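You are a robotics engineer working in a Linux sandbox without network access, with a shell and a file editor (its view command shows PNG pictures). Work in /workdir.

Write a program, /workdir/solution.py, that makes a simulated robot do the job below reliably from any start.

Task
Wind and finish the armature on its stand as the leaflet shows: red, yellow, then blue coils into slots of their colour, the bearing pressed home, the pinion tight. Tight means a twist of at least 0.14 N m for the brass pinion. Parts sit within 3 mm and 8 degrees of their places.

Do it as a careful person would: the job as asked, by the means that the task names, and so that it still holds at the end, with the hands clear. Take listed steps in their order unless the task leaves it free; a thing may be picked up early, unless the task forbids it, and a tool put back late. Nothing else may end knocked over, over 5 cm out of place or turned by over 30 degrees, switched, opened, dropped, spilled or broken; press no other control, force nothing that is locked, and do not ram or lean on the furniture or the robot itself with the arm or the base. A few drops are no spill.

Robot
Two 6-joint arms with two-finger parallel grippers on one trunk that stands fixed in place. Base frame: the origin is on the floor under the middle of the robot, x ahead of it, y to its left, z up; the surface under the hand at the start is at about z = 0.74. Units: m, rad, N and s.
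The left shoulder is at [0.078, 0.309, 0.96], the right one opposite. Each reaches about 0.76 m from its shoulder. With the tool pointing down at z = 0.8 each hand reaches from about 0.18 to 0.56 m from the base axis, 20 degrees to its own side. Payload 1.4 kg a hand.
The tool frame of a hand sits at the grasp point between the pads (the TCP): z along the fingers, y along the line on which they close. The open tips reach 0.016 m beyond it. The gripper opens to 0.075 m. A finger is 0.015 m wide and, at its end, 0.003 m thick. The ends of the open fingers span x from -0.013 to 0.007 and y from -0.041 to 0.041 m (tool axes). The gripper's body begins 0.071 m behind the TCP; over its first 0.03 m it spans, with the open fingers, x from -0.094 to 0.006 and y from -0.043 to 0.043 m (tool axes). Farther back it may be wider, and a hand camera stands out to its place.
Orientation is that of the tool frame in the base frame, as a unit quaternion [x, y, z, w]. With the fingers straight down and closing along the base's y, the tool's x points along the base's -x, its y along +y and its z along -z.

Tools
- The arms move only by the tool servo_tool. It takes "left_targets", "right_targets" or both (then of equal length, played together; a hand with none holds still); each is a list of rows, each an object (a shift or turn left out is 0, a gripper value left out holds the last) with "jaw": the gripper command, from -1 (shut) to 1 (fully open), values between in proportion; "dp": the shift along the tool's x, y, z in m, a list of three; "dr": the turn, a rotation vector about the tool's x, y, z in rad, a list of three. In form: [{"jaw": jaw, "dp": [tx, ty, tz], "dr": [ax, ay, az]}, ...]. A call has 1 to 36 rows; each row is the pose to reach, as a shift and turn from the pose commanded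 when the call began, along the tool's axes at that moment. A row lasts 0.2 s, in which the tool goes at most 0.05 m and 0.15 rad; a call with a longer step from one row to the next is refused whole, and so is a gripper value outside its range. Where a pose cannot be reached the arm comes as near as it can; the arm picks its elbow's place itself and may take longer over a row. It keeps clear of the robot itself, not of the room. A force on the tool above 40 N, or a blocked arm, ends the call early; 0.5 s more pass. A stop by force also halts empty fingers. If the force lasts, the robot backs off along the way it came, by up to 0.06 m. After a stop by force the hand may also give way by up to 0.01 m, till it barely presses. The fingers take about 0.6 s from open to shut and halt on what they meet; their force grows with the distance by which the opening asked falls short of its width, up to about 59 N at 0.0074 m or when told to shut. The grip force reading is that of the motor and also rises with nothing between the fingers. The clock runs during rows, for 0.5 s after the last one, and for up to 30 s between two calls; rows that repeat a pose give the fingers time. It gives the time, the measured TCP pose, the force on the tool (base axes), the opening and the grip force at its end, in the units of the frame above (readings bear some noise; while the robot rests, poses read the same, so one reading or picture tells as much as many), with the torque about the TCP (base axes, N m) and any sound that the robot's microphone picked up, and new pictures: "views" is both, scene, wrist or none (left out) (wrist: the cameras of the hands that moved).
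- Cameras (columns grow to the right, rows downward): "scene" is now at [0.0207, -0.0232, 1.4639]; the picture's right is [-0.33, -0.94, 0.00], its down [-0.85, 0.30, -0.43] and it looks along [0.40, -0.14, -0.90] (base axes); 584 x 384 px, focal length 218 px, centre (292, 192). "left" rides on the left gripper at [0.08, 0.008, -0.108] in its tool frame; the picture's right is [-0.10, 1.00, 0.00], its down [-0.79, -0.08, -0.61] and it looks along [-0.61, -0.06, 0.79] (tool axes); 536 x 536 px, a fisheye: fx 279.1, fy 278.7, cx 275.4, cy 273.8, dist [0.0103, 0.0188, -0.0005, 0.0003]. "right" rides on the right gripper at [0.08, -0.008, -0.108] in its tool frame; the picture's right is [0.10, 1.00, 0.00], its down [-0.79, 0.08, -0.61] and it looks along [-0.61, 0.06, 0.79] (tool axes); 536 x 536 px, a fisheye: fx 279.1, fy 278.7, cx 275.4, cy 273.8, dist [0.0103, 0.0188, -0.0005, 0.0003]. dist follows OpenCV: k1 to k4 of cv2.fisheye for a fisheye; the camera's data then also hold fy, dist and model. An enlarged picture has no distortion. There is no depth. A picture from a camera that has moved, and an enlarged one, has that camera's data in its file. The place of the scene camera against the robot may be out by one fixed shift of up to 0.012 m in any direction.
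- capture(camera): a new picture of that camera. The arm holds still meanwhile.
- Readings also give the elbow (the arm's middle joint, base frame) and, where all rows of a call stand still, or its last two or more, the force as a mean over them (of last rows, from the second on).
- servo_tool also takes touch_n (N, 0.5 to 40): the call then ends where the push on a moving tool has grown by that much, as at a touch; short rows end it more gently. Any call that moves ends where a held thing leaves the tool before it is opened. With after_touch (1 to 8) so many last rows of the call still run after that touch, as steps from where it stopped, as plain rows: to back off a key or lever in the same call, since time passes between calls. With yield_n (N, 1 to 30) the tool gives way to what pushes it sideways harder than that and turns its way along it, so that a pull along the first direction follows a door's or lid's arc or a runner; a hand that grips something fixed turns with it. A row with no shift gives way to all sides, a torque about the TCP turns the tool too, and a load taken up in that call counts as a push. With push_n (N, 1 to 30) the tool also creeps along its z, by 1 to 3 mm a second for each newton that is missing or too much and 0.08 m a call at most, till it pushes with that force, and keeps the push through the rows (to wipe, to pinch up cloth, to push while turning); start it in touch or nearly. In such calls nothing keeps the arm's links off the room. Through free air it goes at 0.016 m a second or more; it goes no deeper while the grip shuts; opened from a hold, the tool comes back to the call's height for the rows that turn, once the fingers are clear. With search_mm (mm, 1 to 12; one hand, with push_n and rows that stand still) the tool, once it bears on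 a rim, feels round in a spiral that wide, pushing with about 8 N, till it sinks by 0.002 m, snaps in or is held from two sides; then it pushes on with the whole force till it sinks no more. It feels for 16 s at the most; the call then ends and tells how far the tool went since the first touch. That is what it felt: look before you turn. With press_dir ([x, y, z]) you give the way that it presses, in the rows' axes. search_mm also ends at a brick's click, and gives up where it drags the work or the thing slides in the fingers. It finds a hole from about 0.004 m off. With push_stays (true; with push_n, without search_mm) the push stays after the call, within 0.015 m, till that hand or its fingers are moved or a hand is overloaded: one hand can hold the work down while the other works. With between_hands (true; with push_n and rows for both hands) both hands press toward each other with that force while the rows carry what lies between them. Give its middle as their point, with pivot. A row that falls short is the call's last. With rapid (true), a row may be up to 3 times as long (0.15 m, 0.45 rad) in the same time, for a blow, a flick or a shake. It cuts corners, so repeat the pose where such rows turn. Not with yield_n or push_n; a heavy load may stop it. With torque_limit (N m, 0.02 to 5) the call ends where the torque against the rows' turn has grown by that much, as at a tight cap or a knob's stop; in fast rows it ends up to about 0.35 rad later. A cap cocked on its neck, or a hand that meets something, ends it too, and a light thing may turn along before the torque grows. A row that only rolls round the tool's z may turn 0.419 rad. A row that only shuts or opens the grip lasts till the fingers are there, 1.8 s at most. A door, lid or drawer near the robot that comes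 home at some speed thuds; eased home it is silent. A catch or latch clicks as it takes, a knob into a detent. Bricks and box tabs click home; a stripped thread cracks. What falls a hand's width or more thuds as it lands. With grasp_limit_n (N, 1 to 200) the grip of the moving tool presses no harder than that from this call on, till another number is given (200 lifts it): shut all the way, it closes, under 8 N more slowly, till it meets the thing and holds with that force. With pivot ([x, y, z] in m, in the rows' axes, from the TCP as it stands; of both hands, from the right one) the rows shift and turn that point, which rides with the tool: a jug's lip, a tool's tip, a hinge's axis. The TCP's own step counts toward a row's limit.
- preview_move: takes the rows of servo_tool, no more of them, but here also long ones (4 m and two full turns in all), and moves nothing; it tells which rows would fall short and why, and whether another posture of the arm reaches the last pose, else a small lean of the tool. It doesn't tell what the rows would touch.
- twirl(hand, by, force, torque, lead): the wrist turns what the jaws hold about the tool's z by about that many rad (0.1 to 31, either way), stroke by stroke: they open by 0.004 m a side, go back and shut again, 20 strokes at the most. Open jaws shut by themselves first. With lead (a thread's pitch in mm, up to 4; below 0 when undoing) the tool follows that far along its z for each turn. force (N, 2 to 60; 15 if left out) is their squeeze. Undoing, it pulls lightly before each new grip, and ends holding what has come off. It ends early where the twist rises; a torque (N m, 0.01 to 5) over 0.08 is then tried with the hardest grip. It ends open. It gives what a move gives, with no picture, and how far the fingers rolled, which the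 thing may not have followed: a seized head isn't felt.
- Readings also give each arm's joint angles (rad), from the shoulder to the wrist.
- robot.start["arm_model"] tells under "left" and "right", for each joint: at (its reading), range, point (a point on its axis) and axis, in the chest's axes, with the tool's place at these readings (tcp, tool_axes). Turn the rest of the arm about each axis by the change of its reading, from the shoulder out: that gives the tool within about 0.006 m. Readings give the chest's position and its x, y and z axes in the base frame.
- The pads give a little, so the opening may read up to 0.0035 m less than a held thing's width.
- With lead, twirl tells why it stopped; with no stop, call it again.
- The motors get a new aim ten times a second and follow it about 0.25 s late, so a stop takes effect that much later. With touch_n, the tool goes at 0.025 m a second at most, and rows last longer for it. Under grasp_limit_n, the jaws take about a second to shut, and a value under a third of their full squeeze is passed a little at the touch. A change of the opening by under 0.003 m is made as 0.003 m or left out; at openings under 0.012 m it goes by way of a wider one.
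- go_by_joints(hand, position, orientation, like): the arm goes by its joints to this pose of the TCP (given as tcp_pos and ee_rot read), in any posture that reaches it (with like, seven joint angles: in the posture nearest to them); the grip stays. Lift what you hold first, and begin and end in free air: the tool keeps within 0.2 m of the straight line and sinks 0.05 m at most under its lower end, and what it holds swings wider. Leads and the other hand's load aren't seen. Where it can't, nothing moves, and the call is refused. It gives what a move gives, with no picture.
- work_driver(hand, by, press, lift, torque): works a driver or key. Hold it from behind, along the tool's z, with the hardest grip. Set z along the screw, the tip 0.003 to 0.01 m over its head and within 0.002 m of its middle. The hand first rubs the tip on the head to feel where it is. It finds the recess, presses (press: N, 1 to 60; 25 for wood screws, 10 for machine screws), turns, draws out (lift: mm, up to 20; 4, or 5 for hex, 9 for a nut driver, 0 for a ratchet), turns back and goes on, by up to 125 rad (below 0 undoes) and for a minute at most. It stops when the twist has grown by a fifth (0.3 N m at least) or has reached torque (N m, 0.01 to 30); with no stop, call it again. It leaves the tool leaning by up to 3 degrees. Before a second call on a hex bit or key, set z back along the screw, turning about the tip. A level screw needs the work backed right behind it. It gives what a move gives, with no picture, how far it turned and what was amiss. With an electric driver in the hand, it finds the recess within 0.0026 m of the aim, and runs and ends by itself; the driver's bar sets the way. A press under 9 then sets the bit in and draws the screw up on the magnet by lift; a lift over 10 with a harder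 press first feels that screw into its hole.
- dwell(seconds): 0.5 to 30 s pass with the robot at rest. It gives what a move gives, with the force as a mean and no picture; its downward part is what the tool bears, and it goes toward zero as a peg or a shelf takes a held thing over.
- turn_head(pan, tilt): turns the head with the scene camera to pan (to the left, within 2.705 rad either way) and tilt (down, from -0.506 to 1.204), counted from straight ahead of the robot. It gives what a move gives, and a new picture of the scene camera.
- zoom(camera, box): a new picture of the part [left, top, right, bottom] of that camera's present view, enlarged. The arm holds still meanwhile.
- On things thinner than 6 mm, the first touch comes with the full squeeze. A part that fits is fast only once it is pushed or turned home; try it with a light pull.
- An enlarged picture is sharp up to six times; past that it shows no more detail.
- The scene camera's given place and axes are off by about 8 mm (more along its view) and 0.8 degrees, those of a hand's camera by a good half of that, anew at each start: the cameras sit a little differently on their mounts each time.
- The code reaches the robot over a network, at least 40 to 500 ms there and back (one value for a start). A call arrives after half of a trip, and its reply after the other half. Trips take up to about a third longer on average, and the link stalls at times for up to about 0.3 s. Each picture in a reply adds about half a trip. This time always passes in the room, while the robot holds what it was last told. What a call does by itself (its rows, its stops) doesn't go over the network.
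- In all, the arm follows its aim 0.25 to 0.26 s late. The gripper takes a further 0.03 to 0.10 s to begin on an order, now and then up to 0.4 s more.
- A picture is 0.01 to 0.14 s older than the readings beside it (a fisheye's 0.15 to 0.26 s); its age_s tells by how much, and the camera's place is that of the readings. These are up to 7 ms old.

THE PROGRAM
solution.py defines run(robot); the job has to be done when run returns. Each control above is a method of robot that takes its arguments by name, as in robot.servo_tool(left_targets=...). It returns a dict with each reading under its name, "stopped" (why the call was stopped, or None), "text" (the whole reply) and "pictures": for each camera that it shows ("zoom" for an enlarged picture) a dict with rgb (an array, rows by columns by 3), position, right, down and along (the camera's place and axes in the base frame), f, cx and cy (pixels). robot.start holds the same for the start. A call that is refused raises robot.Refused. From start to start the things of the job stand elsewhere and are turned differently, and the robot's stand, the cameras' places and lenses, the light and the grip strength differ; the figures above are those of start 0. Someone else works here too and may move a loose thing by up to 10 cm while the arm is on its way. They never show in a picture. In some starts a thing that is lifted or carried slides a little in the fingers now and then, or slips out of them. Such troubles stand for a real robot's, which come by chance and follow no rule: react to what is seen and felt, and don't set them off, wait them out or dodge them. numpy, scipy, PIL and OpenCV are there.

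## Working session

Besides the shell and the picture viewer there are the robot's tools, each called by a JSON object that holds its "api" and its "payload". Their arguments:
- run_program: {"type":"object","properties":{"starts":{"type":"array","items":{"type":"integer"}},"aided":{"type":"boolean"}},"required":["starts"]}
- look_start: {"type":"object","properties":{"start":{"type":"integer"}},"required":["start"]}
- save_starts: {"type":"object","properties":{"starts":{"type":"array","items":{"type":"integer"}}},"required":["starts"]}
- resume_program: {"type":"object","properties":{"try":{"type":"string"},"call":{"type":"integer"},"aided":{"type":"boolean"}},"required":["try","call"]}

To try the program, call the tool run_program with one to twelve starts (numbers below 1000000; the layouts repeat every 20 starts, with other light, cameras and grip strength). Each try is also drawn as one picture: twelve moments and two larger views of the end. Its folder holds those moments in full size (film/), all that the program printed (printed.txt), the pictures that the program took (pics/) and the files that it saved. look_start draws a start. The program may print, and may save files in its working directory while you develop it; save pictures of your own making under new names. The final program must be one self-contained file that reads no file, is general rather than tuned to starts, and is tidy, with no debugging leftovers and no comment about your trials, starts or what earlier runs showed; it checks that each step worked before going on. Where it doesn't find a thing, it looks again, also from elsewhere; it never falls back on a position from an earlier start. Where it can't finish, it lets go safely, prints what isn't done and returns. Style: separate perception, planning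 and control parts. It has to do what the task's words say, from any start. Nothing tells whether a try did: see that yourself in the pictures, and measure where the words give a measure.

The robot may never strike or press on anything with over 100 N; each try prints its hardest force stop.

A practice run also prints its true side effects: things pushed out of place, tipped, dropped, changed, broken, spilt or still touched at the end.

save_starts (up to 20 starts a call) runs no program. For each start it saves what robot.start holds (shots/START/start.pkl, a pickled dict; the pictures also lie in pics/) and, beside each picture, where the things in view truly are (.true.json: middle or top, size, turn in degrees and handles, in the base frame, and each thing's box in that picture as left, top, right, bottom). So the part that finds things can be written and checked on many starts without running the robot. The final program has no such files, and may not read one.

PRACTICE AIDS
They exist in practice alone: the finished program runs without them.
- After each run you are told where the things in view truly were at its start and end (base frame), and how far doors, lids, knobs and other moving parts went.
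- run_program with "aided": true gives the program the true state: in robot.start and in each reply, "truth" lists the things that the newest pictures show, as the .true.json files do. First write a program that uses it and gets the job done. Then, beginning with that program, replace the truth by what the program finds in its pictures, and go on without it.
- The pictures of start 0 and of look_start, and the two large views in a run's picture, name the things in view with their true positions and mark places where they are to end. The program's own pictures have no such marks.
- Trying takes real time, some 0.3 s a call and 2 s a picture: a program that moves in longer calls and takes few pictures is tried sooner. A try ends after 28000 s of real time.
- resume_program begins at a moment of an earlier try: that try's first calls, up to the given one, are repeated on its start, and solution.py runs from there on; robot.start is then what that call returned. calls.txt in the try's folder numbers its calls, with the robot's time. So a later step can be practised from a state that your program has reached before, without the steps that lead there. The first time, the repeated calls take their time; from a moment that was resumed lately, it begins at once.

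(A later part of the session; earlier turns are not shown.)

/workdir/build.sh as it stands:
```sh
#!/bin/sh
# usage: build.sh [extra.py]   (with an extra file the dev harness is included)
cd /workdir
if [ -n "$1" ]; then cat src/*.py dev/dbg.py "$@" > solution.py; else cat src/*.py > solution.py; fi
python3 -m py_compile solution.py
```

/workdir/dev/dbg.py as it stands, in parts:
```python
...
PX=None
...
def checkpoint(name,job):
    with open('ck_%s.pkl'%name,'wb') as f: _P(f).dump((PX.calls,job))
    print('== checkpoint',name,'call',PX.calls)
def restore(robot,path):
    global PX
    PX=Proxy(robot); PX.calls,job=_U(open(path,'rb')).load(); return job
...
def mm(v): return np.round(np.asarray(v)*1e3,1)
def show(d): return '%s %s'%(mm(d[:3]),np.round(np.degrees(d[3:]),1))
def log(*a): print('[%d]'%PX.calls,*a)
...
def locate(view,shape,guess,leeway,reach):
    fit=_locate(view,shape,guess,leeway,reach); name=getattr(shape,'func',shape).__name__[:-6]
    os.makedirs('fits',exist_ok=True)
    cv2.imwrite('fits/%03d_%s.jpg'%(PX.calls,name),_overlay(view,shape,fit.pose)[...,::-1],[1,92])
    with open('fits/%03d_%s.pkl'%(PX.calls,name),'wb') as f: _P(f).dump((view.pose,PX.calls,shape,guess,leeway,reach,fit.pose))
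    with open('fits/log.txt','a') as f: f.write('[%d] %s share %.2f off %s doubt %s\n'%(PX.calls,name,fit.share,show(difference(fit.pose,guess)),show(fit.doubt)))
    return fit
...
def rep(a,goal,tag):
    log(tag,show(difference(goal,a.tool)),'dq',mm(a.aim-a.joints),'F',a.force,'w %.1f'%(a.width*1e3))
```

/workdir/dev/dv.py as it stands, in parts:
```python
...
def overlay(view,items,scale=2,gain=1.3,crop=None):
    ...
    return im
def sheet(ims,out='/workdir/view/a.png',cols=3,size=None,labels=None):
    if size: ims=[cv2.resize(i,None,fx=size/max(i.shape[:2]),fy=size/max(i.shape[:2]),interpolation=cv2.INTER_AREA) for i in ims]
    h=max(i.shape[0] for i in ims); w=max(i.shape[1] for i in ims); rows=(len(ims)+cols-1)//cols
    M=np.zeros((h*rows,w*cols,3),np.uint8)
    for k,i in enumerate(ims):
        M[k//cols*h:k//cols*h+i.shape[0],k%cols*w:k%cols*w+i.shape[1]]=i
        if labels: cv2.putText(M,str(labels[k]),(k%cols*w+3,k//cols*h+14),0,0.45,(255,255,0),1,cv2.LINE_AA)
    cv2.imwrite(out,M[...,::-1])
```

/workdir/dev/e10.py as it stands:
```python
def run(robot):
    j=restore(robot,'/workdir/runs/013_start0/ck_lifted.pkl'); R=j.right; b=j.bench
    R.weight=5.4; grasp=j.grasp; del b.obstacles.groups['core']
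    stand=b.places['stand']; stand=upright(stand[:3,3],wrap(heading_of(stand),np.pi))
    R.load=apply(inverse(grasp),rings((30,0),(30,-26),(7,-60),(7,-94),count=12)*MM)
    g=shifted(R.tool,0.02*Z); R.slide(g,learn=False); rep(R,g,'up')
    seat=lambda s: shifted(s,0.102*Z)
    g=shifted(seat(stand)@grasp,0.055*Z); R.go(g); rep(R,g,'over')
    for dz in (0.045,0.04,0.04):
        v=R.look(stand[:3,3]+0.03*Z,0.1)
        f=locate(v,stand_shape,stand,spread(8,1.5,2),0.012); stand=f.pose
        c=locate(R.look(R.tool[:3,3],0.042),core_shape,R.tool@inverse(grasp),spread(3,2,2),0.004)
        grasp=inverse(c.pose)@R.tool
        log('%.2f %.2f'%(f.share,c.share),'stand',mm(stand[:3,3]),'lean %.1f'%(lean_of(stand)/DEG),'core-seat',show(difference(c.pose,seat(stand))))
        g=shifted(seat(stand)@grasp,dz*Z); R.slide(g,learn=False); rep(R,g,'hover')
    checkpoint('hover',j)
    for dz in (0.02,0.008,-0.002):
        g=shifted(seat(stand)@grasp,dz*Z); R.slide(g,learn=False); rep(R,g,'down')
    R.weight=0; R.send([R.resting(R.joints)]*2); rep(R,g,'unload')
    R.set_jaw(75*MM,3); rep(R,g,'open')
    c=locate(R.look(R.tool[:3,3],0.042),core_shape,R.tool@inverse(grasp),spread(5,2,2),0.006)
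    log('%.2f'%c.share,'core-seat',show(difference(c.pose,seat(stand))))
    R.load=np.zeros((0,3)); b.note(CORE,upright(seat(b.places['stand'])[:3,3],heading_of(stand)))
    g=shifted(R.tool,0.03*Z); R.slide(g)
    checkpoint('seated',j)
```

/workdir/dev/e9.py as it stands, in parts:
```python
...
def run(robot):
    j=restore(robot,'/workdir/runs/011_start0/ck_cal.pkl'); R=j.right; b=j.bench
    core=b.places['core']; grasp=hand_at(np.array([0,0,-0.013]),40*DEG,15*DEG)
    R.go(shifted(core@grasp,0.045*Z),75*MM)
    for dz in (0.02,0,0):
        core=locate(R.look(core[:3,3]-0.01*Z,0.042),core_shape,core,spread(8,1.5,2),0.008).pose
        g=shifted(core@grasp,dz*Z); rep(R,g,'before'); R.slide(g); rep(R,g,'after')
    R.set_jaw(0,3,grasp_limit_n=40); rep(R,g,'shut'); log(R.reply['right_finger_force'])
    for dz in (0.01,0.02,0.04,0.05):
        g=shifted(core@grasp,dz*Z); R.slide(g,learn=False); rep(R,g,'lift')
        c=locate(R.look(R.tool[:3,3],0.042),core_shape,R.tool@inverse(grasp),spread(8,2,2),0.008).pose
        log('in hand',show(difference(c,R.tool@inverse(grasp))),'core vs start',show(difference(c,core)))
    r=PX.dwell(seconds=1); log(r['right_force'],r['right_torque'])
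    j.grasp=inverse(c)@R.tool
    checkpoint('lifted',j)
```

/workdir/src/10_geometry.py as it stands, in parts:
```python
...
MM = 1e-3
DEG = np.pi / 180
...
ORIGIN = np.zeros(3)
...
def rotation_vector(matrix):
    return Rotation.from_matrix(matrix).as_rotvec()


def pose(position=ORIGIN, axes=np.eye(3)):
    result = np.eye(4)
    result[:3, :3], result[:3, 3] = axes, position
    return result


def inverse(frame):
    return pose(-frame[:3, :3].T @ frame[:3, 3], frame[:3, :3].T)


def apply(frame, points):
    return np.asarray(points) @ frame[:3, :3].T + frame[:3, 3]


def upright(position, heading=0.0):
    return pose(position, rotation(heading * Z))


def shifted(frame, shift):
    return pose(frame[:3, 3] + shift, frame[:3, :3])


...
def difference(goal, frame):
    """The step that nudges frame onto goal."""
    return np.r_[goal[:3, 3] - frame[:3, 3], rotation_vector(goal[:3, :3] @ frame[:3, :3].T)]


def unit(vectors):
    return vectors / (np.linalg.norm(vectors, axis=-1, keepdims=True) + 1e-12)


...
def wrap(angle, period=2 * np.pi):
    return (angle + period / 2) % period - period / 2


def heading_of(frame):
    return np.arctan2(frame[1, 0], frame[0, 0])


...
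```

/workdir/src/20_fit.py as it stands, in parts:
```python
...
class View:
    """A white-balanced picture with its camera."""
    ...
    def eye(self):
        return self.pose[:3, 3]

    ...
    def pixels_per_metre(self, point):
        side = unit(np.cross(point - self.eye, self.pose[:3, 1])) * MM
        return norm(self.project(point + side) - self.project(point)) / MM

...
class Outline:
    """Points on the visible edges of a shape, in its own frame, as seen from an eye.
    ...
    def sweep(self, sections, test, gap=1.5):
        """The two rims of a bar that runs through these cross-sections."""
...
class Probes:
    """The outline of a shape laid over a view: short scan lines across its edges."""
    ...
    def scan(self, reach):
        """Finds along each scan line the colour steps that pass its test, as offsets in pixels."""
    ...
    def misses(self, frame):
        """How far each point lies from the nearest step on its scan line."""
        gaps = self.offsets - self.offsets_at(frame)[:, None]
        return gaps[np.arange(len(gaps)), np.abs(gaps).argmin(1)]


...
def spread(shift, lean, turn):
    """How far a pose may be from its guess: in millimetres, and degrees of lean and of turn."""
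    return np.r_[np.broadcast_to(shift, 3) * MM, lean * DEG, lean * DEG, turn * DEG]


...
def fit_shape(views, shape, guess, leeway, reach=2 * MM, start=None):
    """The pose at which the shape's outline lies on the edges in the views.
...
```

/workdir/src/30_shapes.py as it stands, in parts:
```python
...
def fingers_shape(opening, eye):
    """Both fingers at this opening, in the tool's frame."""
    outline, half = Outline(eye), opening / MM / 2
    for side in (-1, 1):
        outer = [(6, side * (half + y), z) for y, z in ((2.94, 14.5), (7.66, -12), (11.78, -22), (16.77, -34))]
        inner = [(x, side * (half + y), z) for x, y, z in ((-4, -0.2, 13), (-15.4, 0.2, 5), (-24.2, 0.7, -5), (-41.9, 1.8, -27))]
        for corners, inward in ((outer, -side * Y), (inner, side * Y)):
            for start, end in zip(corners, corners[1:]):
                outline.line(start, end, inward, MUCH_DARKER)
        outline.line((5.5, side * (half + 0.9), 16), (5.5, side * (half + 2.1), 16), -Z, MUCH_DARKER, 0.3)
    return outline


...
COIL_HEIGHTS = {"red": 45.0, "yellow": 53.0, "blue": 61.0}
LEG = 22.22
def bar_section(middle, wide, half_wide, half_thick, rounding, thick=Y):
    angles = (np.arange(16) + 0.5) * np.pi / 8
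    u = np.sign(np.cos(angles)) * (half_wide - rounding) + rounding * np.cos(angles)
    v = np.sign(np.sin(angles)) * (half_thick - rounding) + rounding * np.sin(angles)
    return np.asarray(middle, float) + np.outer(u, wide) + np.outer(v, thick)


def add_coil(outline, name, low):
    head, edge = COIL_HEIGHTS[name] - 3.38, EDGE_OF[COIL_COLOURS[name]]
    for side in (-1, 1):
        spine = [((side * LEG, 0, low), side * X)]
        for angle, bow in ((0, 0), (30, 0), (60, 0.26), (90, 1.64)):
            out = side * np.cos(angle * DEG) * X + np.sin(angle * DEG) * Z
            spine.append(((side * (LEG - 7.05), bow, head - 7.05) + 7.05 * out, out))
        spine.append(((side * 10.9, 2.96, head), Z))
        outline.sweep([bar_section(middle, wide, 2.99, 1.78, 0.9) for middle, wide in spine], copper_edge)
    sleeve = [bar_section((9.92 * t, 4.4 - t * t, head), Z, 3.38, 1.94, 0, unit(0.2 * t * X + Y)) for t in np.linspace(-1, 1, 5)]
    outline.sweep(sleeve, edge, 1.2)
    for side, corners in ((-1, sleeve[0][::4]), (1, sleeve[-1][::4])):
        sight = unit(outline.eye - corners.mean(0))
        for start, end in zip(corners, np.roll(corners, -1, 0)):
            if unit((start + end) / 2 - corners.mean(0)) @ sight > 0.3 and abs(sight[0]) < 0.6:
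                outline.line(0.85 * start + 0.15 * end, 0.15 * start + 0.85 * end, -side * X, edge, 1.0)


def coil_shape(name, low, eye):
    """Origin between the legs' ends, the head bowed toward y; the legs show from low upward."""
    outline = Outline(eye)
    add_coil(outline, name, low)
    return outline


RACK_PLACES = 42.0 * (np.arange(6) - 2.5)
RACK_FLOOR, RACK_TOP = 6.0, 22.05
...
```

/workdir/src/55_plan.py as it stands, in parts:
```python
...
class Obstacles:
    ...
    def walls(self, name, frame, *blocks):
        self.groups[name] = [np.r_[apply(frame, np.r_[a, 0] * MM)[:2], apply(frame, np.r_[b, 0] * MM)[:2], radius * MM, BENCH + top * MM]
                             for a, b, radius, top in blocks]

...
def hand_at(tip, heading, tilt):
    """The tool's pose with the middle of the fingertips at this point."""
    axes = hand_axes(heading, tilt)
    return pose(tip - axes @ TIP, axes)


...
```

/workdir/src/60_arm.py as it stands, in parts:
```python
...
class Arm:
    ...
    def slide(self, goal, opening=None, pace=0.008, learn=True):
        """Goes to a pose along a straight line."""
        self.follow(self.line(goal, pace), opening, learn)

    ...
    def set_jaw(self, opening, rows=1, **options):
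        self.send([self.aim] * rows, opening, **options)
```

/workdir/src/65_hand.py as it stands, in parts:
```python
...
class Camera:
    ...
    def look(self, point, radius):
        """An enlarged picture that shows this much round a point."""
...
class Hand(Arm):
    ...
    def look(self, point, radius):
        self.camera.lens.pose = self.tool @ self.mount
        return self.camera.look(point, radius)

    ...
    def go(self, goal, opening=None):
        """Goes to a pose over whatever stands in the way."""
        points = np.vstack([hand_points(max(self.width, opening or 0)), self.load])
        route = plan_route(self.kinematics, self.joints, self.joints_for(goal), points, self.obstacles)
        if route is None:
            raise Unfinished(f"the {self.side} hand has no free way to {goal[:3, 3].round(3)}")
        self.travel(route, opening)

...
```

```bash
cd /workdir && cat > dev/e11.py <<'EOF'
def run(robot):
    j=restore(robot,'/workdir/runs/014_start0/ck_seated.pkl'); R=j.right; b=j.bench
    rack=b.places['rack']; rack=upright(rack[:3,3],wrap(heading_of(rack),np.pi)); b.places['rack']=rack
    for p,name in enumerate(['red','red','yellow','yellow','blue','blue']):
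        b.obstacles.walls('coil%d'%p,rack,((-22,RACK_PLACES[p]),(22,RACK_PLACES[p]),4,6+COIL_HEIGHTS[name]))
    coil=rack@pose(np.array([0,RACK_PLACES[0],RACK_FLOOR])*MM); H=45
    grasp=hand_at(np.array([0,0,H-20])*MM,90*DEG,30*DEG)
    shape=partial(coil_shape,'red',18)
    R.go(shifted(coil@grasp,0.04*Z),64*MM)
    for dz in (0.01,0,0):
        f=locate(R.look(coil[:3,3]+0.03*Z,0.042),shape,coil,spread(8,2,3),0.01 if dz else 0.004); coil=f.pose
        log('%.2f'%f.share,mm(coil[:3,3]),np.degrees(rotation_vector(coil[:3,:3])))
        g=shifted(upright(apply(coil,(0,0,0.028))-0.028*Z,heading_of(coil))@grasp,dz*Z); rep(R,g,'before'); R.slide(g); rep(R,g,'after')
    R.set_jaw(0,3,grasp_limit_n=20); rep(R,g,'shut'); log(R.reply['right_finger_force'])
    f=locate(R.look(coil[:3,3]+0.03*Z,0.042),shape,coil,spread(4,3,3),0.004); grasp2=inverse(f.pose)@R.tool
    log('in hand %.2f'%f.share,show(difference(f.pose,R.tool@inverse(grasp))))
    g=shifted(R.tool,0.04*Z); R.slide(g); rep(R,g,'lift')
    f=locate(R.look(apply(R.tool@inverse(grasp2),(0,0,0.022)),0.04),partial(coil_shape,'red',2),R.tool@inverse(grasp2),spread(4,3,3),0.004)
    log('in hand %.2f'%f.share,show(difference(f.pose,R.tool@inverse(grasp))))
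    j.grasp=inverse(f.pose)@R.tool; del b.obstacles.groups['coil0']
    checkpoint('coil',j)
EOF
./build.sh dev/e11.py
```

```text
(no output)
```

{"api": "resume_program", "payload": {"try": "014_start0", "call": 60}}

```text
start 0: the program ran to its end; ended at 124 s after 11 calls; force stops 0; side effects: wind red1 is still touched; picture: runs/015_start0/film.png
truly, at the start (base frame, m): unwound core middle [0.53, -0.26, 0.828], turned -70.0 degrees; red sleeved coil middle [0.495, 0.038, 0.768], turned 0.0 degrees; red sleeved coil middle [0.495, 0.08, 0.768], turned 0.0 degrees; yellow sleeved coil middle [0.495, 0.122, 0.772], turned 0.0 degrees; yellow sleeved coil middle [0.495, 0.164, 0.772], turned 0.0 degrees; blue sleeved coil middle [0.495, 0.206, 0.776], turned 0.0 degrees; blue sleeved coil middle [0.495, 0.248, 0.776], turned 0.0 degrees; binding band middle [0.587, -0.376, 0.746], turned -82.0 degrees; shaft collar middle [0.541, -0.127, 0.744], turned -74.0 degrees; cooling fan middle [0.365, -0.255, 0.745], turned -73.0 degrees; ball bearing middle [0.405, -0.44, 0.744], turned -118.0 degrees; brass pinion middle [0.394, -0.352, 0.749], turned -117.0 degrees
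truly, at the end (base frame, m): unwound core middle [0.455, -0.1, 0.832], turned -90.0 degrees; red sleeved coil middle [0.495, 0.038, 0.804], turned 0.0 degrees; red sleeved coil middle [0.495, 0.08, 0.768], turned 0.0 degrees; yellow sleeved coil middle [0.495, 0.122, 0.772], turned 0.0 degrees; yellow sleeved coil middle [0.495, 0.164, 0.772], turned 0.0 degrees; blue sleeved coil middle [0.495, 0.206, 0.776], turned 0.0 degrees; blue sleeved coil middle [0.495, 0.248, 0.776], turned 0.0 degrees; leaflet middle [0.801, -0.17, 0.873], turned -84.0 degrees
[62] 0.73 [491.6  33.9 748.7] [-0.39  0.11 -0.72]
[62] before [ -0.2   4.1 -26.1] [ 0.2 -0.5 -0.5] dq [  3.5 -10.6   4.2 -14.2  10.5  11.6] F [2.5 0.4 0.2] w 63.5
[63] after [-0.9  0.8 -1.2] [0.2 0.  0.3] dq [ 4.3 -6.5  2.9 -6.7  3.2  2.4] F [ 4.1  3.1 -0.3] w 63.5
[64] 0.74 [491.4  34.1 748.4] [-1.57  0.14 -0.83]
[64] before [ -1.    1.6 -11.4] [0.2 0.  0.2] dq [ 4.3 -6.5  2.9 -6.7  3.2  2.4] F [ 4.1  3.1 -0.3] w 63.5
[65] after [-0.8  0.4 -2.4] [-0.2  0.2  0.1] dq [ 4.9 -0.1 -4.9 -1.4  8.3  5.3] F [-1.  -0.2 -0.1] w 63.5
[66] 0.64 [491.1  33.8 748.3] [-1.82  0.35 -0.89]
[66] before [-1.   0.2 -2.5] [-0.2  0.2  0. ] dq [ 4.9 -0.1 -4.9 -1.4  8.3  5.3] F [-1.  -0.2 -0.1] w 63.5
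[67] after [-0.9  0.6 -1.4] [-0.   0.1  0.1] dq [ 4.7 -2.7 -1.7 -3.7  6.3  6.4] F [-2.6 -0.7 -0.6] w 63.5
[68] shut [-0.9  0.6 -1.5] [-0.   0.1  0.1] dq [ 4.7 -2.5 -1.5 -3.7  6.3  6.4] F [-3.1 -2.1  0.9] w 50.4
[68] 16.6
[69] in hand 0.60 [-0.2  0.1 -1.3] [-2.2  0.4 -0. ]
[70] lift [0.5 0.6 3.5] [ 0.4 -0.5 -0. ] dq [  3.5 -19.5  13.6 -15.4   7.1   6.5] F [ 6.9  3.5 -0.3] w 50.4
[71] in hand 0.57 [-0.1 -0.5 -1. ] [-1.8  0.6  0.2]
== checkpoint coil call 71
```

```bash
cd /workdir && cat > dev/fits.py <<'EOF'
# usage: fits.py run [first last] [cols] [size] -> view/a.png
import sys,glob,cv2,numpy as np,os
run=glob.glob('/workdir/runs/%s*'%sys.argv[1])[0]
fs=sorted(glob.glob(run+'/fits/*.jpg'))
if len(sys.argv)>2:
    sel=sys.argv[2]
    if '-' in sel: a,b=map(int,sel.split('-')); fs=[f for f in fs if a<=int(os.path.basename(f)[:3])<=b]
    else: s=set(map(int,sel.split(','))); fs=[f for f in fs if int(os.path.basename(f)[:3]) in s]
cols=int(sys.argv[3]) if len(sys.argv)>3 else 3; size=int(sys.argv[4]) if len(sys.argv)>4 else 480
ims=[]
for f in fs:
    i=cv2.imread(f); i=cv2.resize(i,None,fx=size/max(i.shape[:2]),fy=size/max(i.shape[:2]),interpolation=cv2.INTER_AREA)
    cv2.putText(i,os.path.basename(f)[:-4],(3,14),0,0.45,(0,255,255),1,cv2.LINE_AA); ims.append(i)
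h=max(i.shape[0] for i in ims); w=max(i.shape[1] for i in ims); cols=min(cols,len(ims)); rows=(len(ims)+cols-1)//cols
M=np.zeros((h*rows,w*cols,3),np.uint8)
for k,i in enumerate(ims): M[k//cols*h:k//cols*h+i.shape[0],k%cols*w:k%cols*w+i.shape[1]]=i
cv2.imwrite('/workdir/view/a.png',M); print(len(ims),M.shape)
EOF
python3 dev/fits.py 015 62,66,69,71 2 536; cat runs/015_start0/fits/log.txt
```

```text
4 (1072, 1072, 3)
[62] coil share 0.73 off [-1.8  3.2  2.7] [-0.4  0.1 -0.3] doubt [0.1 0.6 0.1] [1.  0.2 0.4]
[64] coil share 0.74 off [-0.1  0.2 -0.2] [-1.2  0.  -0.1] doubt [0.1 0.6 0.1] [1.  0.3 0.6]
[66] coil share 0.64 off [-0.3 -0.3 -0.1] [-0.2  0.2 -0.1] doubt [0.1 0.5 0.1] [1.  0.3 0.6]
[69] coil share 0.60 off [1.1 0.4 0.2] [-0.3 -0.1 -0.1] doubt [0.1 0.7 0.1] [1.3 0.3 0.7]
[71] coil share 0.57 off [ 0.1 -0.5  0.3] [0.5 0.3 0.3] doubt [0.  0.3 0.1] [0.7 0.1 0.4]
```

View /workdir/view/a.png

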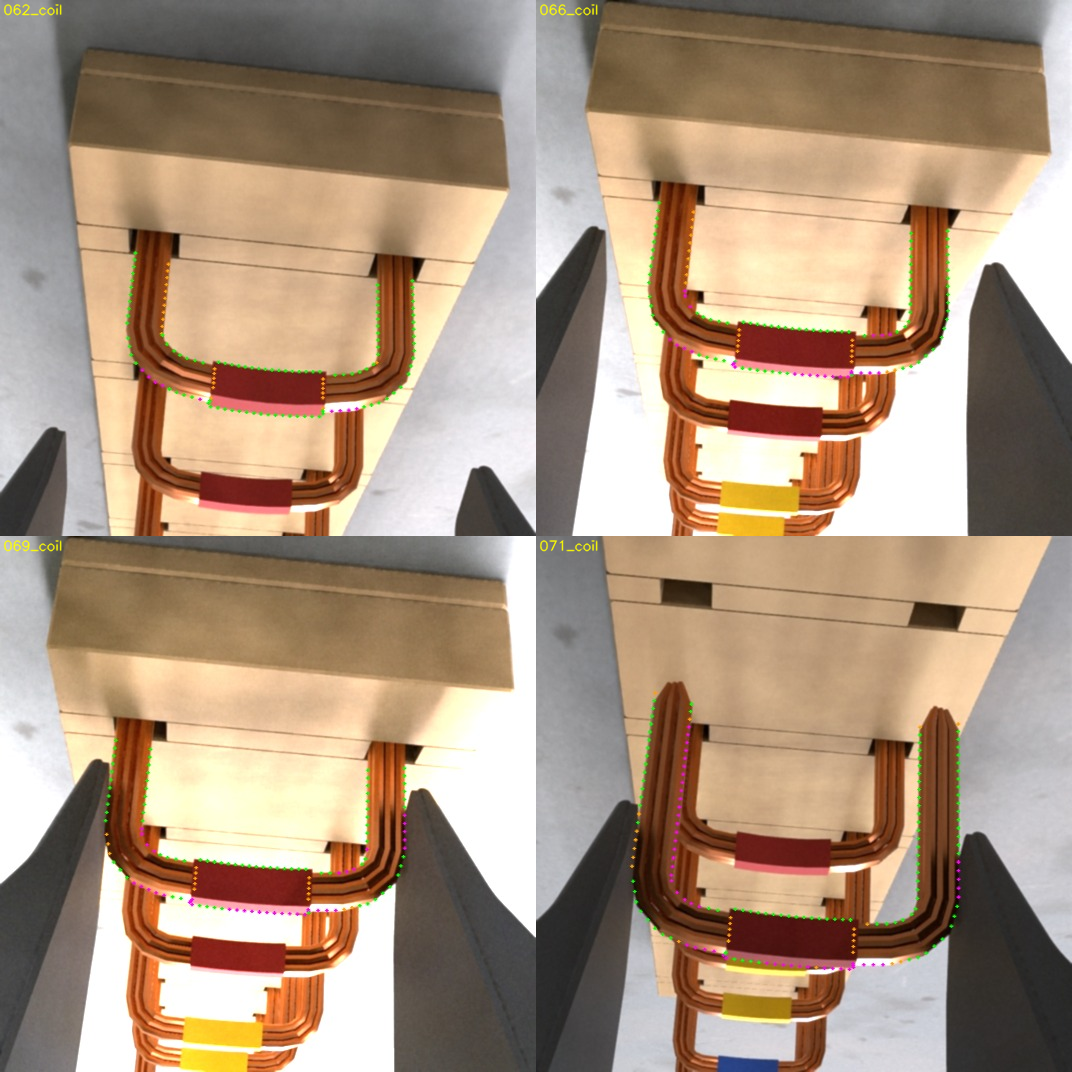

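```bash
cd /workdir && cat > dev/e12.py <<'EOF'
def keep(name,v): pickle.dump((v.rgb.astype(np.float16),v.pose,v.focal,v.centre),open('%s.pkl'%name,'wb'))
def run(robot):
    j=restore(robot,'/workdir/runs/015_start0/ck_coil.pkl'); R=j.right; b=j.bench; grasp=j.grasp
    core=b.places['core']; H=45
    R.load=apply(inverse(grasp),np.array([(x,0,z) for x in (-25,0,25) for z in (0,15,30,45) if x or z>40])*MM)
    mouth=lambda core: core@upright(ORIGIN,-90*DEG)@pose((0,5.95*MM,0))
    R.go(mouth(core)@pose((0,0.012,0.028))@grasp)
    for dy,dz in ((0,0.012),(0,0.004),(0,0.003),(0,0.003)):
        held=R.tool@inverse(grasp)
        v=R.look((core[:3,3]-0.005*Z+apply(held,(0,0,0.04)))/2,0.048); keep('v%d'%PX.calls,v)
        c=locate(v,core_shape,core,spread(8,1.5,2),0.008); core=c.pose
        f=locate(v,partial(coil_shape,'red',5),held,spread(2,2,2),0.003); grasp=inverse(f.pose)@R.tool
        log('%.2f %.2f'%(c.share,f.share),'core',mm(core[:3,3]),'coil in mouth',show(difference(inverse(mouth(core))@f.pose,np.eye(4))),'inhand',show(difference(inverse(grasp),inverse(j.grasp))))
        g=mouth(core)@pose((0,dy,dz))@grasp; R.slide(g); rep(R,g,'after')
    j.grasp=grasp; j.core=core; checkpoint('over',j)
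    for dz in (-0.006,-0.02):
        g=mouth(core)@pose((0,0,dz))@grasp; R.slide(g,learn=False); rep(R,g,'in')
        held=R.tool@inverse(grasp)
        v=R.look((core[:3,3]-0.005*Z+apply(held,(0,0,0.04)))/2,0.048); keep('v%d'%PX.calls,v)
        c=locate(v,core_shape,core,spread(8,1.5,2),0.004)
        f=locate(v,partial(coil_shape,'red',2-dz/MM),held,spread(2,2,2),0.003)
        log('%.2f %.2f'%(c.share,f.share),'coil in mouth',show(difference(inverse(mouth(c.pose))@f.pose,np.eye(4))),'inhand',show(difference(inverse(R.tool)@f.pose,inverse(j.grasp))))
    R.set_jaw(62*MM,3)
    v=R.look(core[:3,3],0.042); keep('v%d'%PX.calls,v)
    c=locate(v,core_shape,core,spread(8,1.5,2),0.004)
    f=locate(v,partial(coil_shape,'red',33),mouth(c.pose)@pose((0,0,-0.03)),spread(8,2,2),0.012)
    log('%.2f %.2f'%(c.share,f.share),'coil in mouth',show(difference(inverse(mouth(c.pose))@f.pose,np.eye(4))))
    checkpoint('released',j)
EOF
./build.sh dev/e12.py
```

```text
(no output)
```

{"api": "resume_program", "payload": {"try": "015_start0", "call": 71}}

```text
start 0: the program ran to its end; ended at 150 s after 15 calls; force stops 0; side effects: none; picture: runs/016_start0/film.png
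truly, at the start (base frame, m): unwound core middle [0.53, -0.26, 0.828], turned -70.0 degrees; red sleeved coil middle [0.495, 0.038, 0.768], turned 0.0 degrees; red sleeved coil middle [0.495, 0.08, 0.768], turned 0.0 degrees; yellow sleeved coil middle [0.495, 0.122, 0.772], turned 0.0 degrees; yellow sleeved coil middle [0.495, 0.164, 0.772], turned 0.0 degrees; blue sleeved coil middle [0.495, 0.206, 0.776], turned 0.0 degrees; blue sleeved coil middle [0.495, 0.248, 0.776], turned 0.0 degrees; binding band middle [0.587, -0.376, 0.746], turned -82.0 degrees; shaft collar middle [0.541, -0.127, 0.744], turned -74.0 degrees; cooling fan middle [0.365, -0.255, 0.745], turned -73.0 degrees; ball bearing middle [0.405, -0.44, 0.744], turned -118.0 degrees; brass pinion middle [0.394, -0.352, 0.749], turned -117.0 degrees
truly, at the end (base frame, m): unwound core middle [0.455, -0.1, 0.832], turned -90.0 degrees; red sleeved coil middle [0.463, -0.099, 0.834], turned -90.0 degrees; red sleeved coil middle [0.495, 0.08, 0.768], turned 0.0 degrees; yellow sleeved coil middle [0.495, 0.122, 0.772], turned 0.0 degrees; yellow sleeved coil middle [0.495, 0.164, 0.772], turned 0.0 degrees; blue sleeved coil middle [0.495, 0.206, 0.776], turned 0.0 degrees; blue sleeved coil middle [0.495, 0.248, 0.776], turned 0.0 degrees; binding band middle [0.587, -0.376, 0.746], turned -82.0 degrees; cooling fan middle [0.365, -0.255, 0.745], turned -73.0 degrees; brass pinion middle [0.394, -0.352, 0.749], turned -117.0 degrees; leaflet middle [0.801, -0.17, 0.873], turned -84.0 degrees
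[73] 0.98 0.86 core [ 452.9 -103.5  846.3] coil in mouth [-0.5 12.6 27.1] [-1.2 -0.5  0.3] inhand [0.3 0.  0.2] [ 0.4  1.6 -0. ]
[74] after [-0.1  0.9 -3.1] [-0.1  0.2  0.2] dq [ 4.8  1.1 -0.4 -8.   6.2  4.7] F [1.  0.1 0.5] w 50.4
[75] 0.96 0.77 core [ 452.5 -102.3  846.3] coil in mouth [ 2.   0.7 15.2] [ 0.3  0.  -0.4] inhand [ 0.2 -0.   0.2] [0.5 1.6 0. ]
[76] after [1.2 0.6 2.9] [ 0.2 -0.5  0. ] dq [  3.9 -10.6  -1.7  -7.9   8.5   4.3] F [-0.3 -1.  -1.4] w 50.4
[77] 0.89 0.73 core [ 452.2 -102.2  846.3] coil in mouth [ 0.8 -1.5  1.1] [-0.8 -0.2 -0.2] inhand [ 0.4 -0.   0.1] [0.6 1.9 0.1]
[78] after [-1.4 -0.  -3. ] [-0.   0.5 -0. ] dq [ 3.7 -1.8  2.  -4.8  3.9  8. ] F [ 0.9  0.4 -1.1] w 50.4
[79] 0.94 0.78 core [ 452.5 -102.6  846. ] coil in mouth [-0.5  1.6  6.3] [ 0.6 -0.   0.1] inhand [ 0.3 -0.   0.2] [0.6 1.7 0.1]
[80] after [ 0.4 -0.4  1.6] [ 0.  -0.2  0. ] dq [  2.6 -10.3  -0.8  -4.9   7.6   3.6] F [ 2.4  1.6 -0.5] w 50.4
== checkpoint over call 80
[81] in [-0.1 -0.5  1.6] [ 0.3 -0.3 -0.3] dq [  2.4 -13.4   4.4  -8.4   7.4  11. ] F [ 2.4  1.9 -0.1] w 50.4
[82] 0.86 0.66 coil in mouth [-0.6 -0.7 -7.9] [-0.9 -0.1  0.7] inhand [ 0.2  0.1 -0. ] [-0.3  0.6 -0.2]
[83] in [ 0.3 -1.3  0.2] [ 0.1 -0.2 -0.1] dq [  0.4 -10.7   6.1 -12.1   6.1   3.8] F [ 1.9  0.2 -0.5] w 50.4
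[84] 0.93 0.56 coil in mouth [ -0.8  -0.6 -20.4] [-0.3 -0.1 -0.3] inhand [ 0.1 -0.  -0.1] [0.3 0.1 0.2]
[86] 0.86 0.55 coil in mouth [ -0.5  -0.5 -33.8] [-0.2  0.4  0.4]
== checkpoint released call 86
```

```bash
cd /workdir && python3 dev/fits.py 016 73,79,84,86 4 400; cat runs/016_start0/fits/log.txt; python3 - <<'EOF'
import pickle,numpy as np,cv2
ims=[np.clip(pickle.load(open('/workdir/runs/016_start0/v%d.pkl'%k,'rb'))[0].astype(np.float32),0,255).astype(np.uint8) for k in (73,79,84,86)]
cv2.imwrite('/workdir/view/b.png',np.vstack([np.hstack(ims[:2]),np.hstack(ims[2:])])[::-1,::-1,::-1])
EOF
```

```text
8 (800, 1600, 3)
[73] core share 0.98 off [0.1 0.1 4.3] [ 0.3 -0.2 -0.5] doubt [0.1 0.  0.1] [0.1 0.1 0.1]
[73] coil share 0.86 off [-0.1  0.  -0.3] [-0.3  1.6 -0.2] doubt [0.3 0.1 0.1] [0.1 0.7 0.5]
[75] core share 0.96 off [-0.4  1.2  0. ] [0.1 0.  0.1] doubt [0.1 0.  0.1] [0.1 0.1 0.1]
[75] coil share 0.77 off [ 0. -0.  0.] [-0.1 -0.  -0.1] doubt [0.3 0.1 0.1] [0.1 0.7 0.5]
[77] core share 0.89 off [-0.3  0.1 -0.1] [-0.  0.  0.] doubt [0.1 0.  0.1] [0.1 0.1 0.1]
[77] coil share 0.73 off [-0.2  0.  -0. ] [-0.   0.3 -0.1] doubt [0.3 0.1 0.1] [0.2 0.8 0.5]
[79] core share 0.94 off [ 0.3 -0.4 -0.2] [ 0.1  0.  -0.1] doubt [0.1 0.  0.1] [0.1 0.1 0.1]
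[79] coil share 0.78 off [ 0.1 -0.   0. ] [ 0.  -0.1  0. ] doubt [0.3 0.1 0.1] [0.1 0.7 0.5]
[82] core share 0.86 off [ 0.5 -0.3  0.2] [-0.  -0.1 -0. ] doubt [0.1 0.  0.1] [0.1 0.1 0.1]
[82] coil share 0.66 off [-0.2  0.1 -0.1] [0.2 0.6 0.4] doubt [0.4 0.1 0.1] [0.2 1.  0.6]
[84] core share 0.93 off [0.1 0.5 0.1] [-0.1 -0.   0. ] doubt [0.1 0.  0.1] [0.1 0.1 0.1]
[84] coil share 0.56 off [-0.1 -0.  -0. ] [-0.1  0.1 -0.3] doubt [0.7 0.1 0.1] [0.3 1.2 0.8]
[86] core share 0.86 off [-0.   0.3  0.2] [-0.  -0.1  0. ] doubt [0.1 0.  0.1] [0.1 0.1 0.1]
[86] coil share 0.55 off [-0.5  0.6 -3.8] [0.4 0.2 0.4] doubt [1.1 0.3 0.1] [0.5 1.6 1. ]
```

View /workdir/view/b.png

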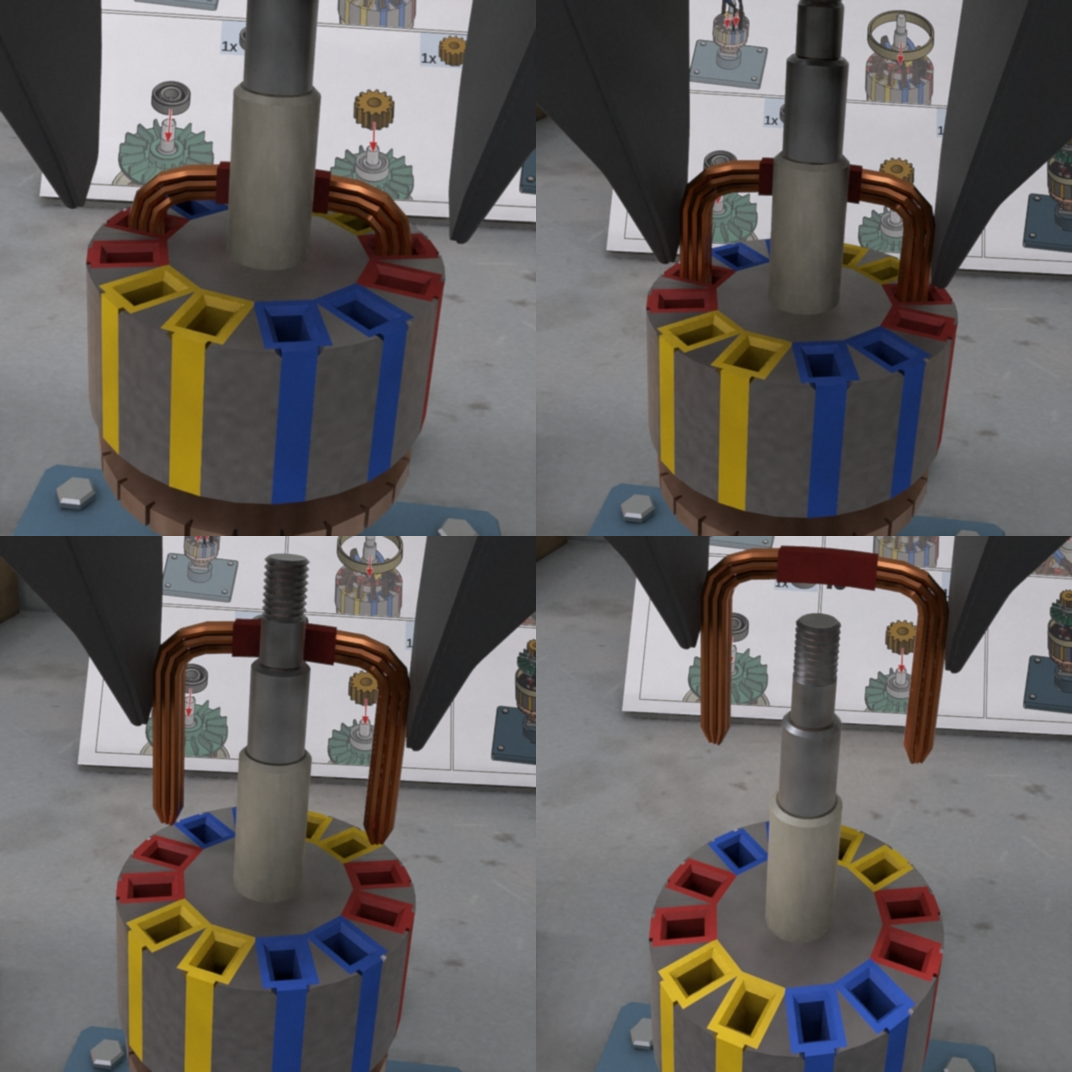

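```bash
cd /workdir && cat >> dev/dv.py <<'EOF'
def loadview(path):
    rgb,p,f,c=pickle.load(open(path,'rb')); v=View.__new__(View); v.rgb=rgb.astype(np.float32); v.pose=p; v.focal=f; v.centre=c; v.dist=None; v.size=np.array(v.rgb.shape[1::-1]); return v
class _U(pickle.Unpickler):
    def persistent_load(s,k): return globals().get(k)
    def find_class(s,m,n):
        return globals()[n] if n in globals() and not m.startswith(('numpy','functools')) else super().find_class(m,n)
def loadck(path): return _U(open(path,'rb')).load()
EOF
cat > dev/t.py <<'EOF'
exec(open('/workdir/dev/dv.py').read())
for k in (73,75,79):
    v=loadview('runs/016_start0/v%d.pkl'%k); _,_,shape,guess,lee,reach,fp=loadck('runs/016_start0/fits/%03d_coil.pkl'%k)
    p=Probes(v,shape,fp); p.scan(7); m=p.misses(fp); s=v.pixels_per_metre(fp[:3,3])*MM
    P=p.points/MM; ok=np.abs(m)<7
    for name,sel in (('ends',(np.abs(np.abs(P[:,0])-9.92)<0.45)&(p.kinds==1)),('sleeve',(np.abs(P[:,0])<9.4)&(p.kinds==1)),('leg out',(np.abs(P[:,0])>24)&(P[:,2]<34)),('leg in',(np.abs(P[:,0])<21)&(P[:,2]<34)),('bend',(p.kinds==0)&(P[:,2]>35))):
        print(k,name,(sel&ok).sum(),sel.sum(),'%.2f %.2f'%(np.median(m[sel&ok])/s,np.std(m[sel&ok])/s))
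    if k==73: sheet([overlay(v,[(partial(coil_shape,'red',0),fp)],scale=3,gain=1.5,crop=40)],cols=1)
EOF
python3 dev/t.py; ls runs/010_start2; sed -n 1,20p dev/t_find.py; cat dev/e7.py
```

```text
73 ends 16 18 0.58 0.28
73 sleeve 28 30 -0.04 0.06
73 leg out 37 40 0.02 0.13
73 leg in 40 40 0.06 0.05
73 bend 39 40 0.05 0.09
75 ends 14 18 0.58 0.27
75 sleeve 16 30 -0.03 0.07
75 leg out 36 40 0.04 0.07
75 leg in 40 40 0.06 0.05
75 bend 38 40 0.04 0.16
79 ends 15 18 0.59 0.31
79 sleeve 16 30 -0.04 0.06
79 leg out 36 40 0.04 0.06
79 leg in 40 40 0.06 0.05
79 bend 39 40 0.05 0.09
calls.txt
film
film.png
pics
printed.txt
solution.py
survey.pkl
exec(open('/workdir/dev/dv.py').read())
import time
ims=[]
for s in (2,5,7,13,18,19):
    P=pickle.load(open(f'runs/010_start{s}/survey.pkl','rb')); w=bench_white(P[1]); v=View(P[1],w)
    foot=find_leaflet(v); v=View(P[2],w); out=[]; items=[]
    for th in (CORE,BAND,FAN,BEARING,PINION):
        S=th.sightings(v,lambda p: before_leaflet(foot,v.eye,p) and p[0]<0.75)
        F=[fit_shape([v],th.shape,g,spread(6,1,5),2*MM) for g,_ in S[:3]]
        out.append(th.name+' '+'|'.join('%.2f,%.2f %.2f/%.2f'%(*g[:2,3],sc,f.share) for (g,sc),f in zip(S,F)))
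        if F: items.append((th.shape,F[0].pose))
    print(s,'; '.join(out))
    im=np.clip(v.rgb*1.5,0,255).astype(np.uint8); im[BAND.mask(v)]=(255,0,255); im[BEARING.mask(v)]=(0,255,0); im[PINION.mask(v)]=(255,255,0); ims.append(im)
sheet(ims,cols=3)
import pickle
def run(robot):
    R=Arm(robot,'right')
    R.travel(pose([0.22,-0.52,1.02],hand_axes(-45*DEG,10*DEG)))
    p=robot.turn_head(pan=-0.2,tilt=0.8)['pictures']['scene']; v=View(p); out=[p]
    for pt,h in (([0.47,-0.1,0.76],150),([0.47,-0.33,0.75],85),([0.47,-0.05,0.76],85)):
        u=v.project(np.array(pt)); out.append(robot.zoom(camera='scene',box=[int(u[0]-h),int(u[1]-h*384/584),int(u[0]+h),int(u[1]+h*384/584)])['pictures']['zoom'])
    pickle.dump(out,open('survey.pkl','wb'))
```

View /workdir/view/a.png

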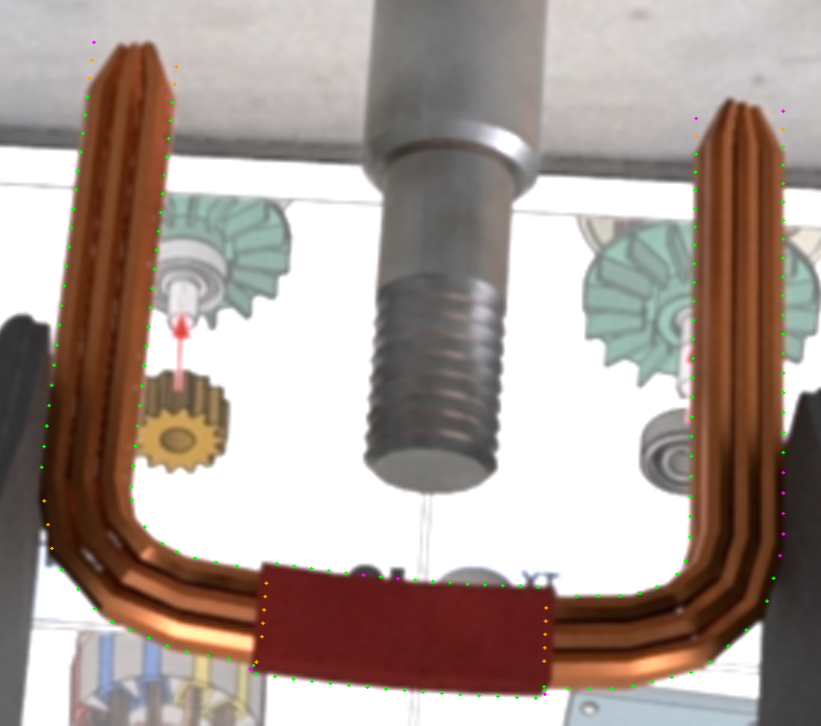

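```bash
cd /workdir && python3 - <<'EOF'
import re
s=open('src/30_shapes.py').read()
s=s.replace('''        spine = [((side * LEG, 0, low), side * X)]
''','''        spine = [((side * LEG, 0, max(low, 4.6)), side * X)]
''')
s=s.replace('''        outline.sweep([bar_section(middle, wide, 2.99, 1.78, 0.9) for middle, wide in spine], copper_edge)
    sleeve = [bar_section((9.92 * t, 4.4 - t * t, head), Z, 3.38, 1.94, 0, unit(0.2 * t * X + Y)) for t in np.linspace(-1, 1, 5)]
''','''        point = [] if low else [bar_section((side * LEG, 0, 0.3), side * X, 1.3, 0.9, 0.5)]
        outline.sweep(point + [bar_section(middle, wide, 2.99, 1.78, 0.9) for middle, wide in spine], copper_edge)
    sleeve = [bar_section((10.15 * t, 4.4 - t * t, head), Z, 3.38, 1.94, 0) for t in np.linspace(-1, 1, 5)]
''')
s=s.replace('''def add_coil(outline, name, low):
    head, edge''','''def coil_shape(name, low, eye):
    """Origin between the legs' ends, the head bowed toward y; the legs show from low upward."""
    outline = Outline(eye)
    head, edge''')
s=s.replace('''

def coil_shape(name, low, eye):
    """Origin between the legs' ends, the head bowed toward y; the legs show from low upward."""
    outline = Outline(eye)
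    add_coil(outline, name, low)
    return outline
''','''    return outline
''')
open('src/30_shapes.py','w').write(s)
EOF
sed -n '/^def coil_shape/,/^RACK_PLACES/p' src/30_shapes.py
cat > dev/t.py <<'EOF'
exec(open('/workdir/dev/dv.py').read())
for k in (73,75,79):
    v=loadview('runs/016_start0/v%d.pkl'%k); _,_,shape,guess,lee,reach,fp=loadck('runs/016_start0/fits/%03d_coil.pkl'%k)
    shape=partial(coil_shape,'red',0)
    f=fit_shape([v],shape,fp,spread(3,3,3),1*MM); print('%.2f'%f.share,difference(f.pose,fp)*[1e3,1e3,1e3,57,57,57],f.doubt*[1e3,1e3,1e3,57,57,57])
    p=Probes(v,shape,fp); p.scan(7); m=p.misses(fp); s=v.pixels_per_metre(fp[:3,3])*MM
    P=p.points/MM; ok=np.abs(m)<7
    for name,sel in (('ends',(np.abs(np.abs(P[:,0])-10.15)<0.1)&(p.kinds==1)),('tips',(P[:,2]<4.6))):
        print(k,name,(sel&ok).sum(),sel.sum(),np.round(m[sel&ok]/s,2))
EOF
python3 dev/t.py
```

```text
def coil_shape(name, low, eye):
    """Origin between the legs' ends, the head bowed toward y; the legs show from low upward."""
    outline = Outline(eye)
    head, edge = COIL_HEIGHTS[name] - 3.38, EDGE_OF[COIL_COLOURS[name]]
    for side in (-1, 1):
        spine = [((side * LEG, 0, max(low, 4.6)), side * X)]
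        for angle, bow in ((0, 0), (30, 0), (60, 0.26), (90, 1.64)):
            out = side * np.cos(angle * DEG) * X + np.sin(angle * DEG) * Z
            spine.append(((side * (LEG - 7.05), bow, head - 7.05) + 7.05 * out, out))
        spine.append(((side * 10.9, 2.96, head), Z))
        point = [] if low else [bar_section((side * LEG, 0, 0.3), side * X, 1.3, 0.9, 0.5)]
        outline.sweep(point + [bar_section(middle, wide, 2.99, 1.78, 0.9) for middle, wide in spine], copper_edge)
    sleeve = [bar_section((10.15 * t, 4.4 - t * t, head), Z, 3.38, 1.94, 0) for t in np.linspace(-1, 1, 5)]
    outline.sweep(sleeve, edge, 1.2)
    for side, corners in ((-1, sleeve[0][::4]), (1, sleeve[-1][::4])):
        sight = unit(outline.eye - corners.mean(0))
        for start, end in zip(corners, np.roll(corners, -1, 0)):
            if unit((start + end) / 2 - corners.mean(0)) @ sight > 0.3 and abs(sight[0]) < 0.6:
                outline.line(0.85 * start + 0.15 * end, 0.15 * start + 0.85 * end, -side * X, edge, 1.0)
    return outline


RACK_PLACES = 42.0 * (np.arange(6) - 2.5)
0.91 [-0.112 -0.011 -0.037 -0.049  0.43   0.061] [0.212 0.047 0.063 0.111 0.479 0.396]
73 ends 16 16 [-0.05 -0.02 -0.04 -0.02 -0.06 -0.03 -0.1  -0.16 -0.11 -0.08 -0.1  -0.15 -0.06 -0.07 -0.04 -0.01]
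73 tips 12 12 [ 0.05  0.13  0.16  0.17  0.31  0.32  0.32  0.42  0.42 -0.05 -0.03  0.  ]
0.82 [-0.109 -0.004 -0.053 -0.01   0.446  0.117] [0.204 0.045 0.066 0.099 0.485 0.38 ]
75 ends 16 16 [-0.08 -0.1  -0.07 -0.13 -0.12 -0.12 -0.14 -0.17 -0.06 -0.05 -0.06 -0.05 -0.05 -0.07 -0.11 -0.13]
75 tips 12 12 [ 0.11  0.15  0.19  0.19  0.3   0.34  0.36  0.43  0.45 -0.04 -0.01  0.01]
0.84 [-0.011  0.014 -0.045  0.037  0.244  0.211] [0.206 0.046 0.064 0.105 0.483 0.381]
79 ends 15 16 [-0.11 -0.06 -0.07 -0.1  -0.1  -0.08 -0.12 -0.17 -0.02 -0.05 -0.03 -0.07 -0.04 -0.09 -0.11]
79 tips 11 12 [ 0.1   0.13  0.19  0.19 -0.97  0.35  0.43  0.44 -0.09 -0.06 -0.03]
```

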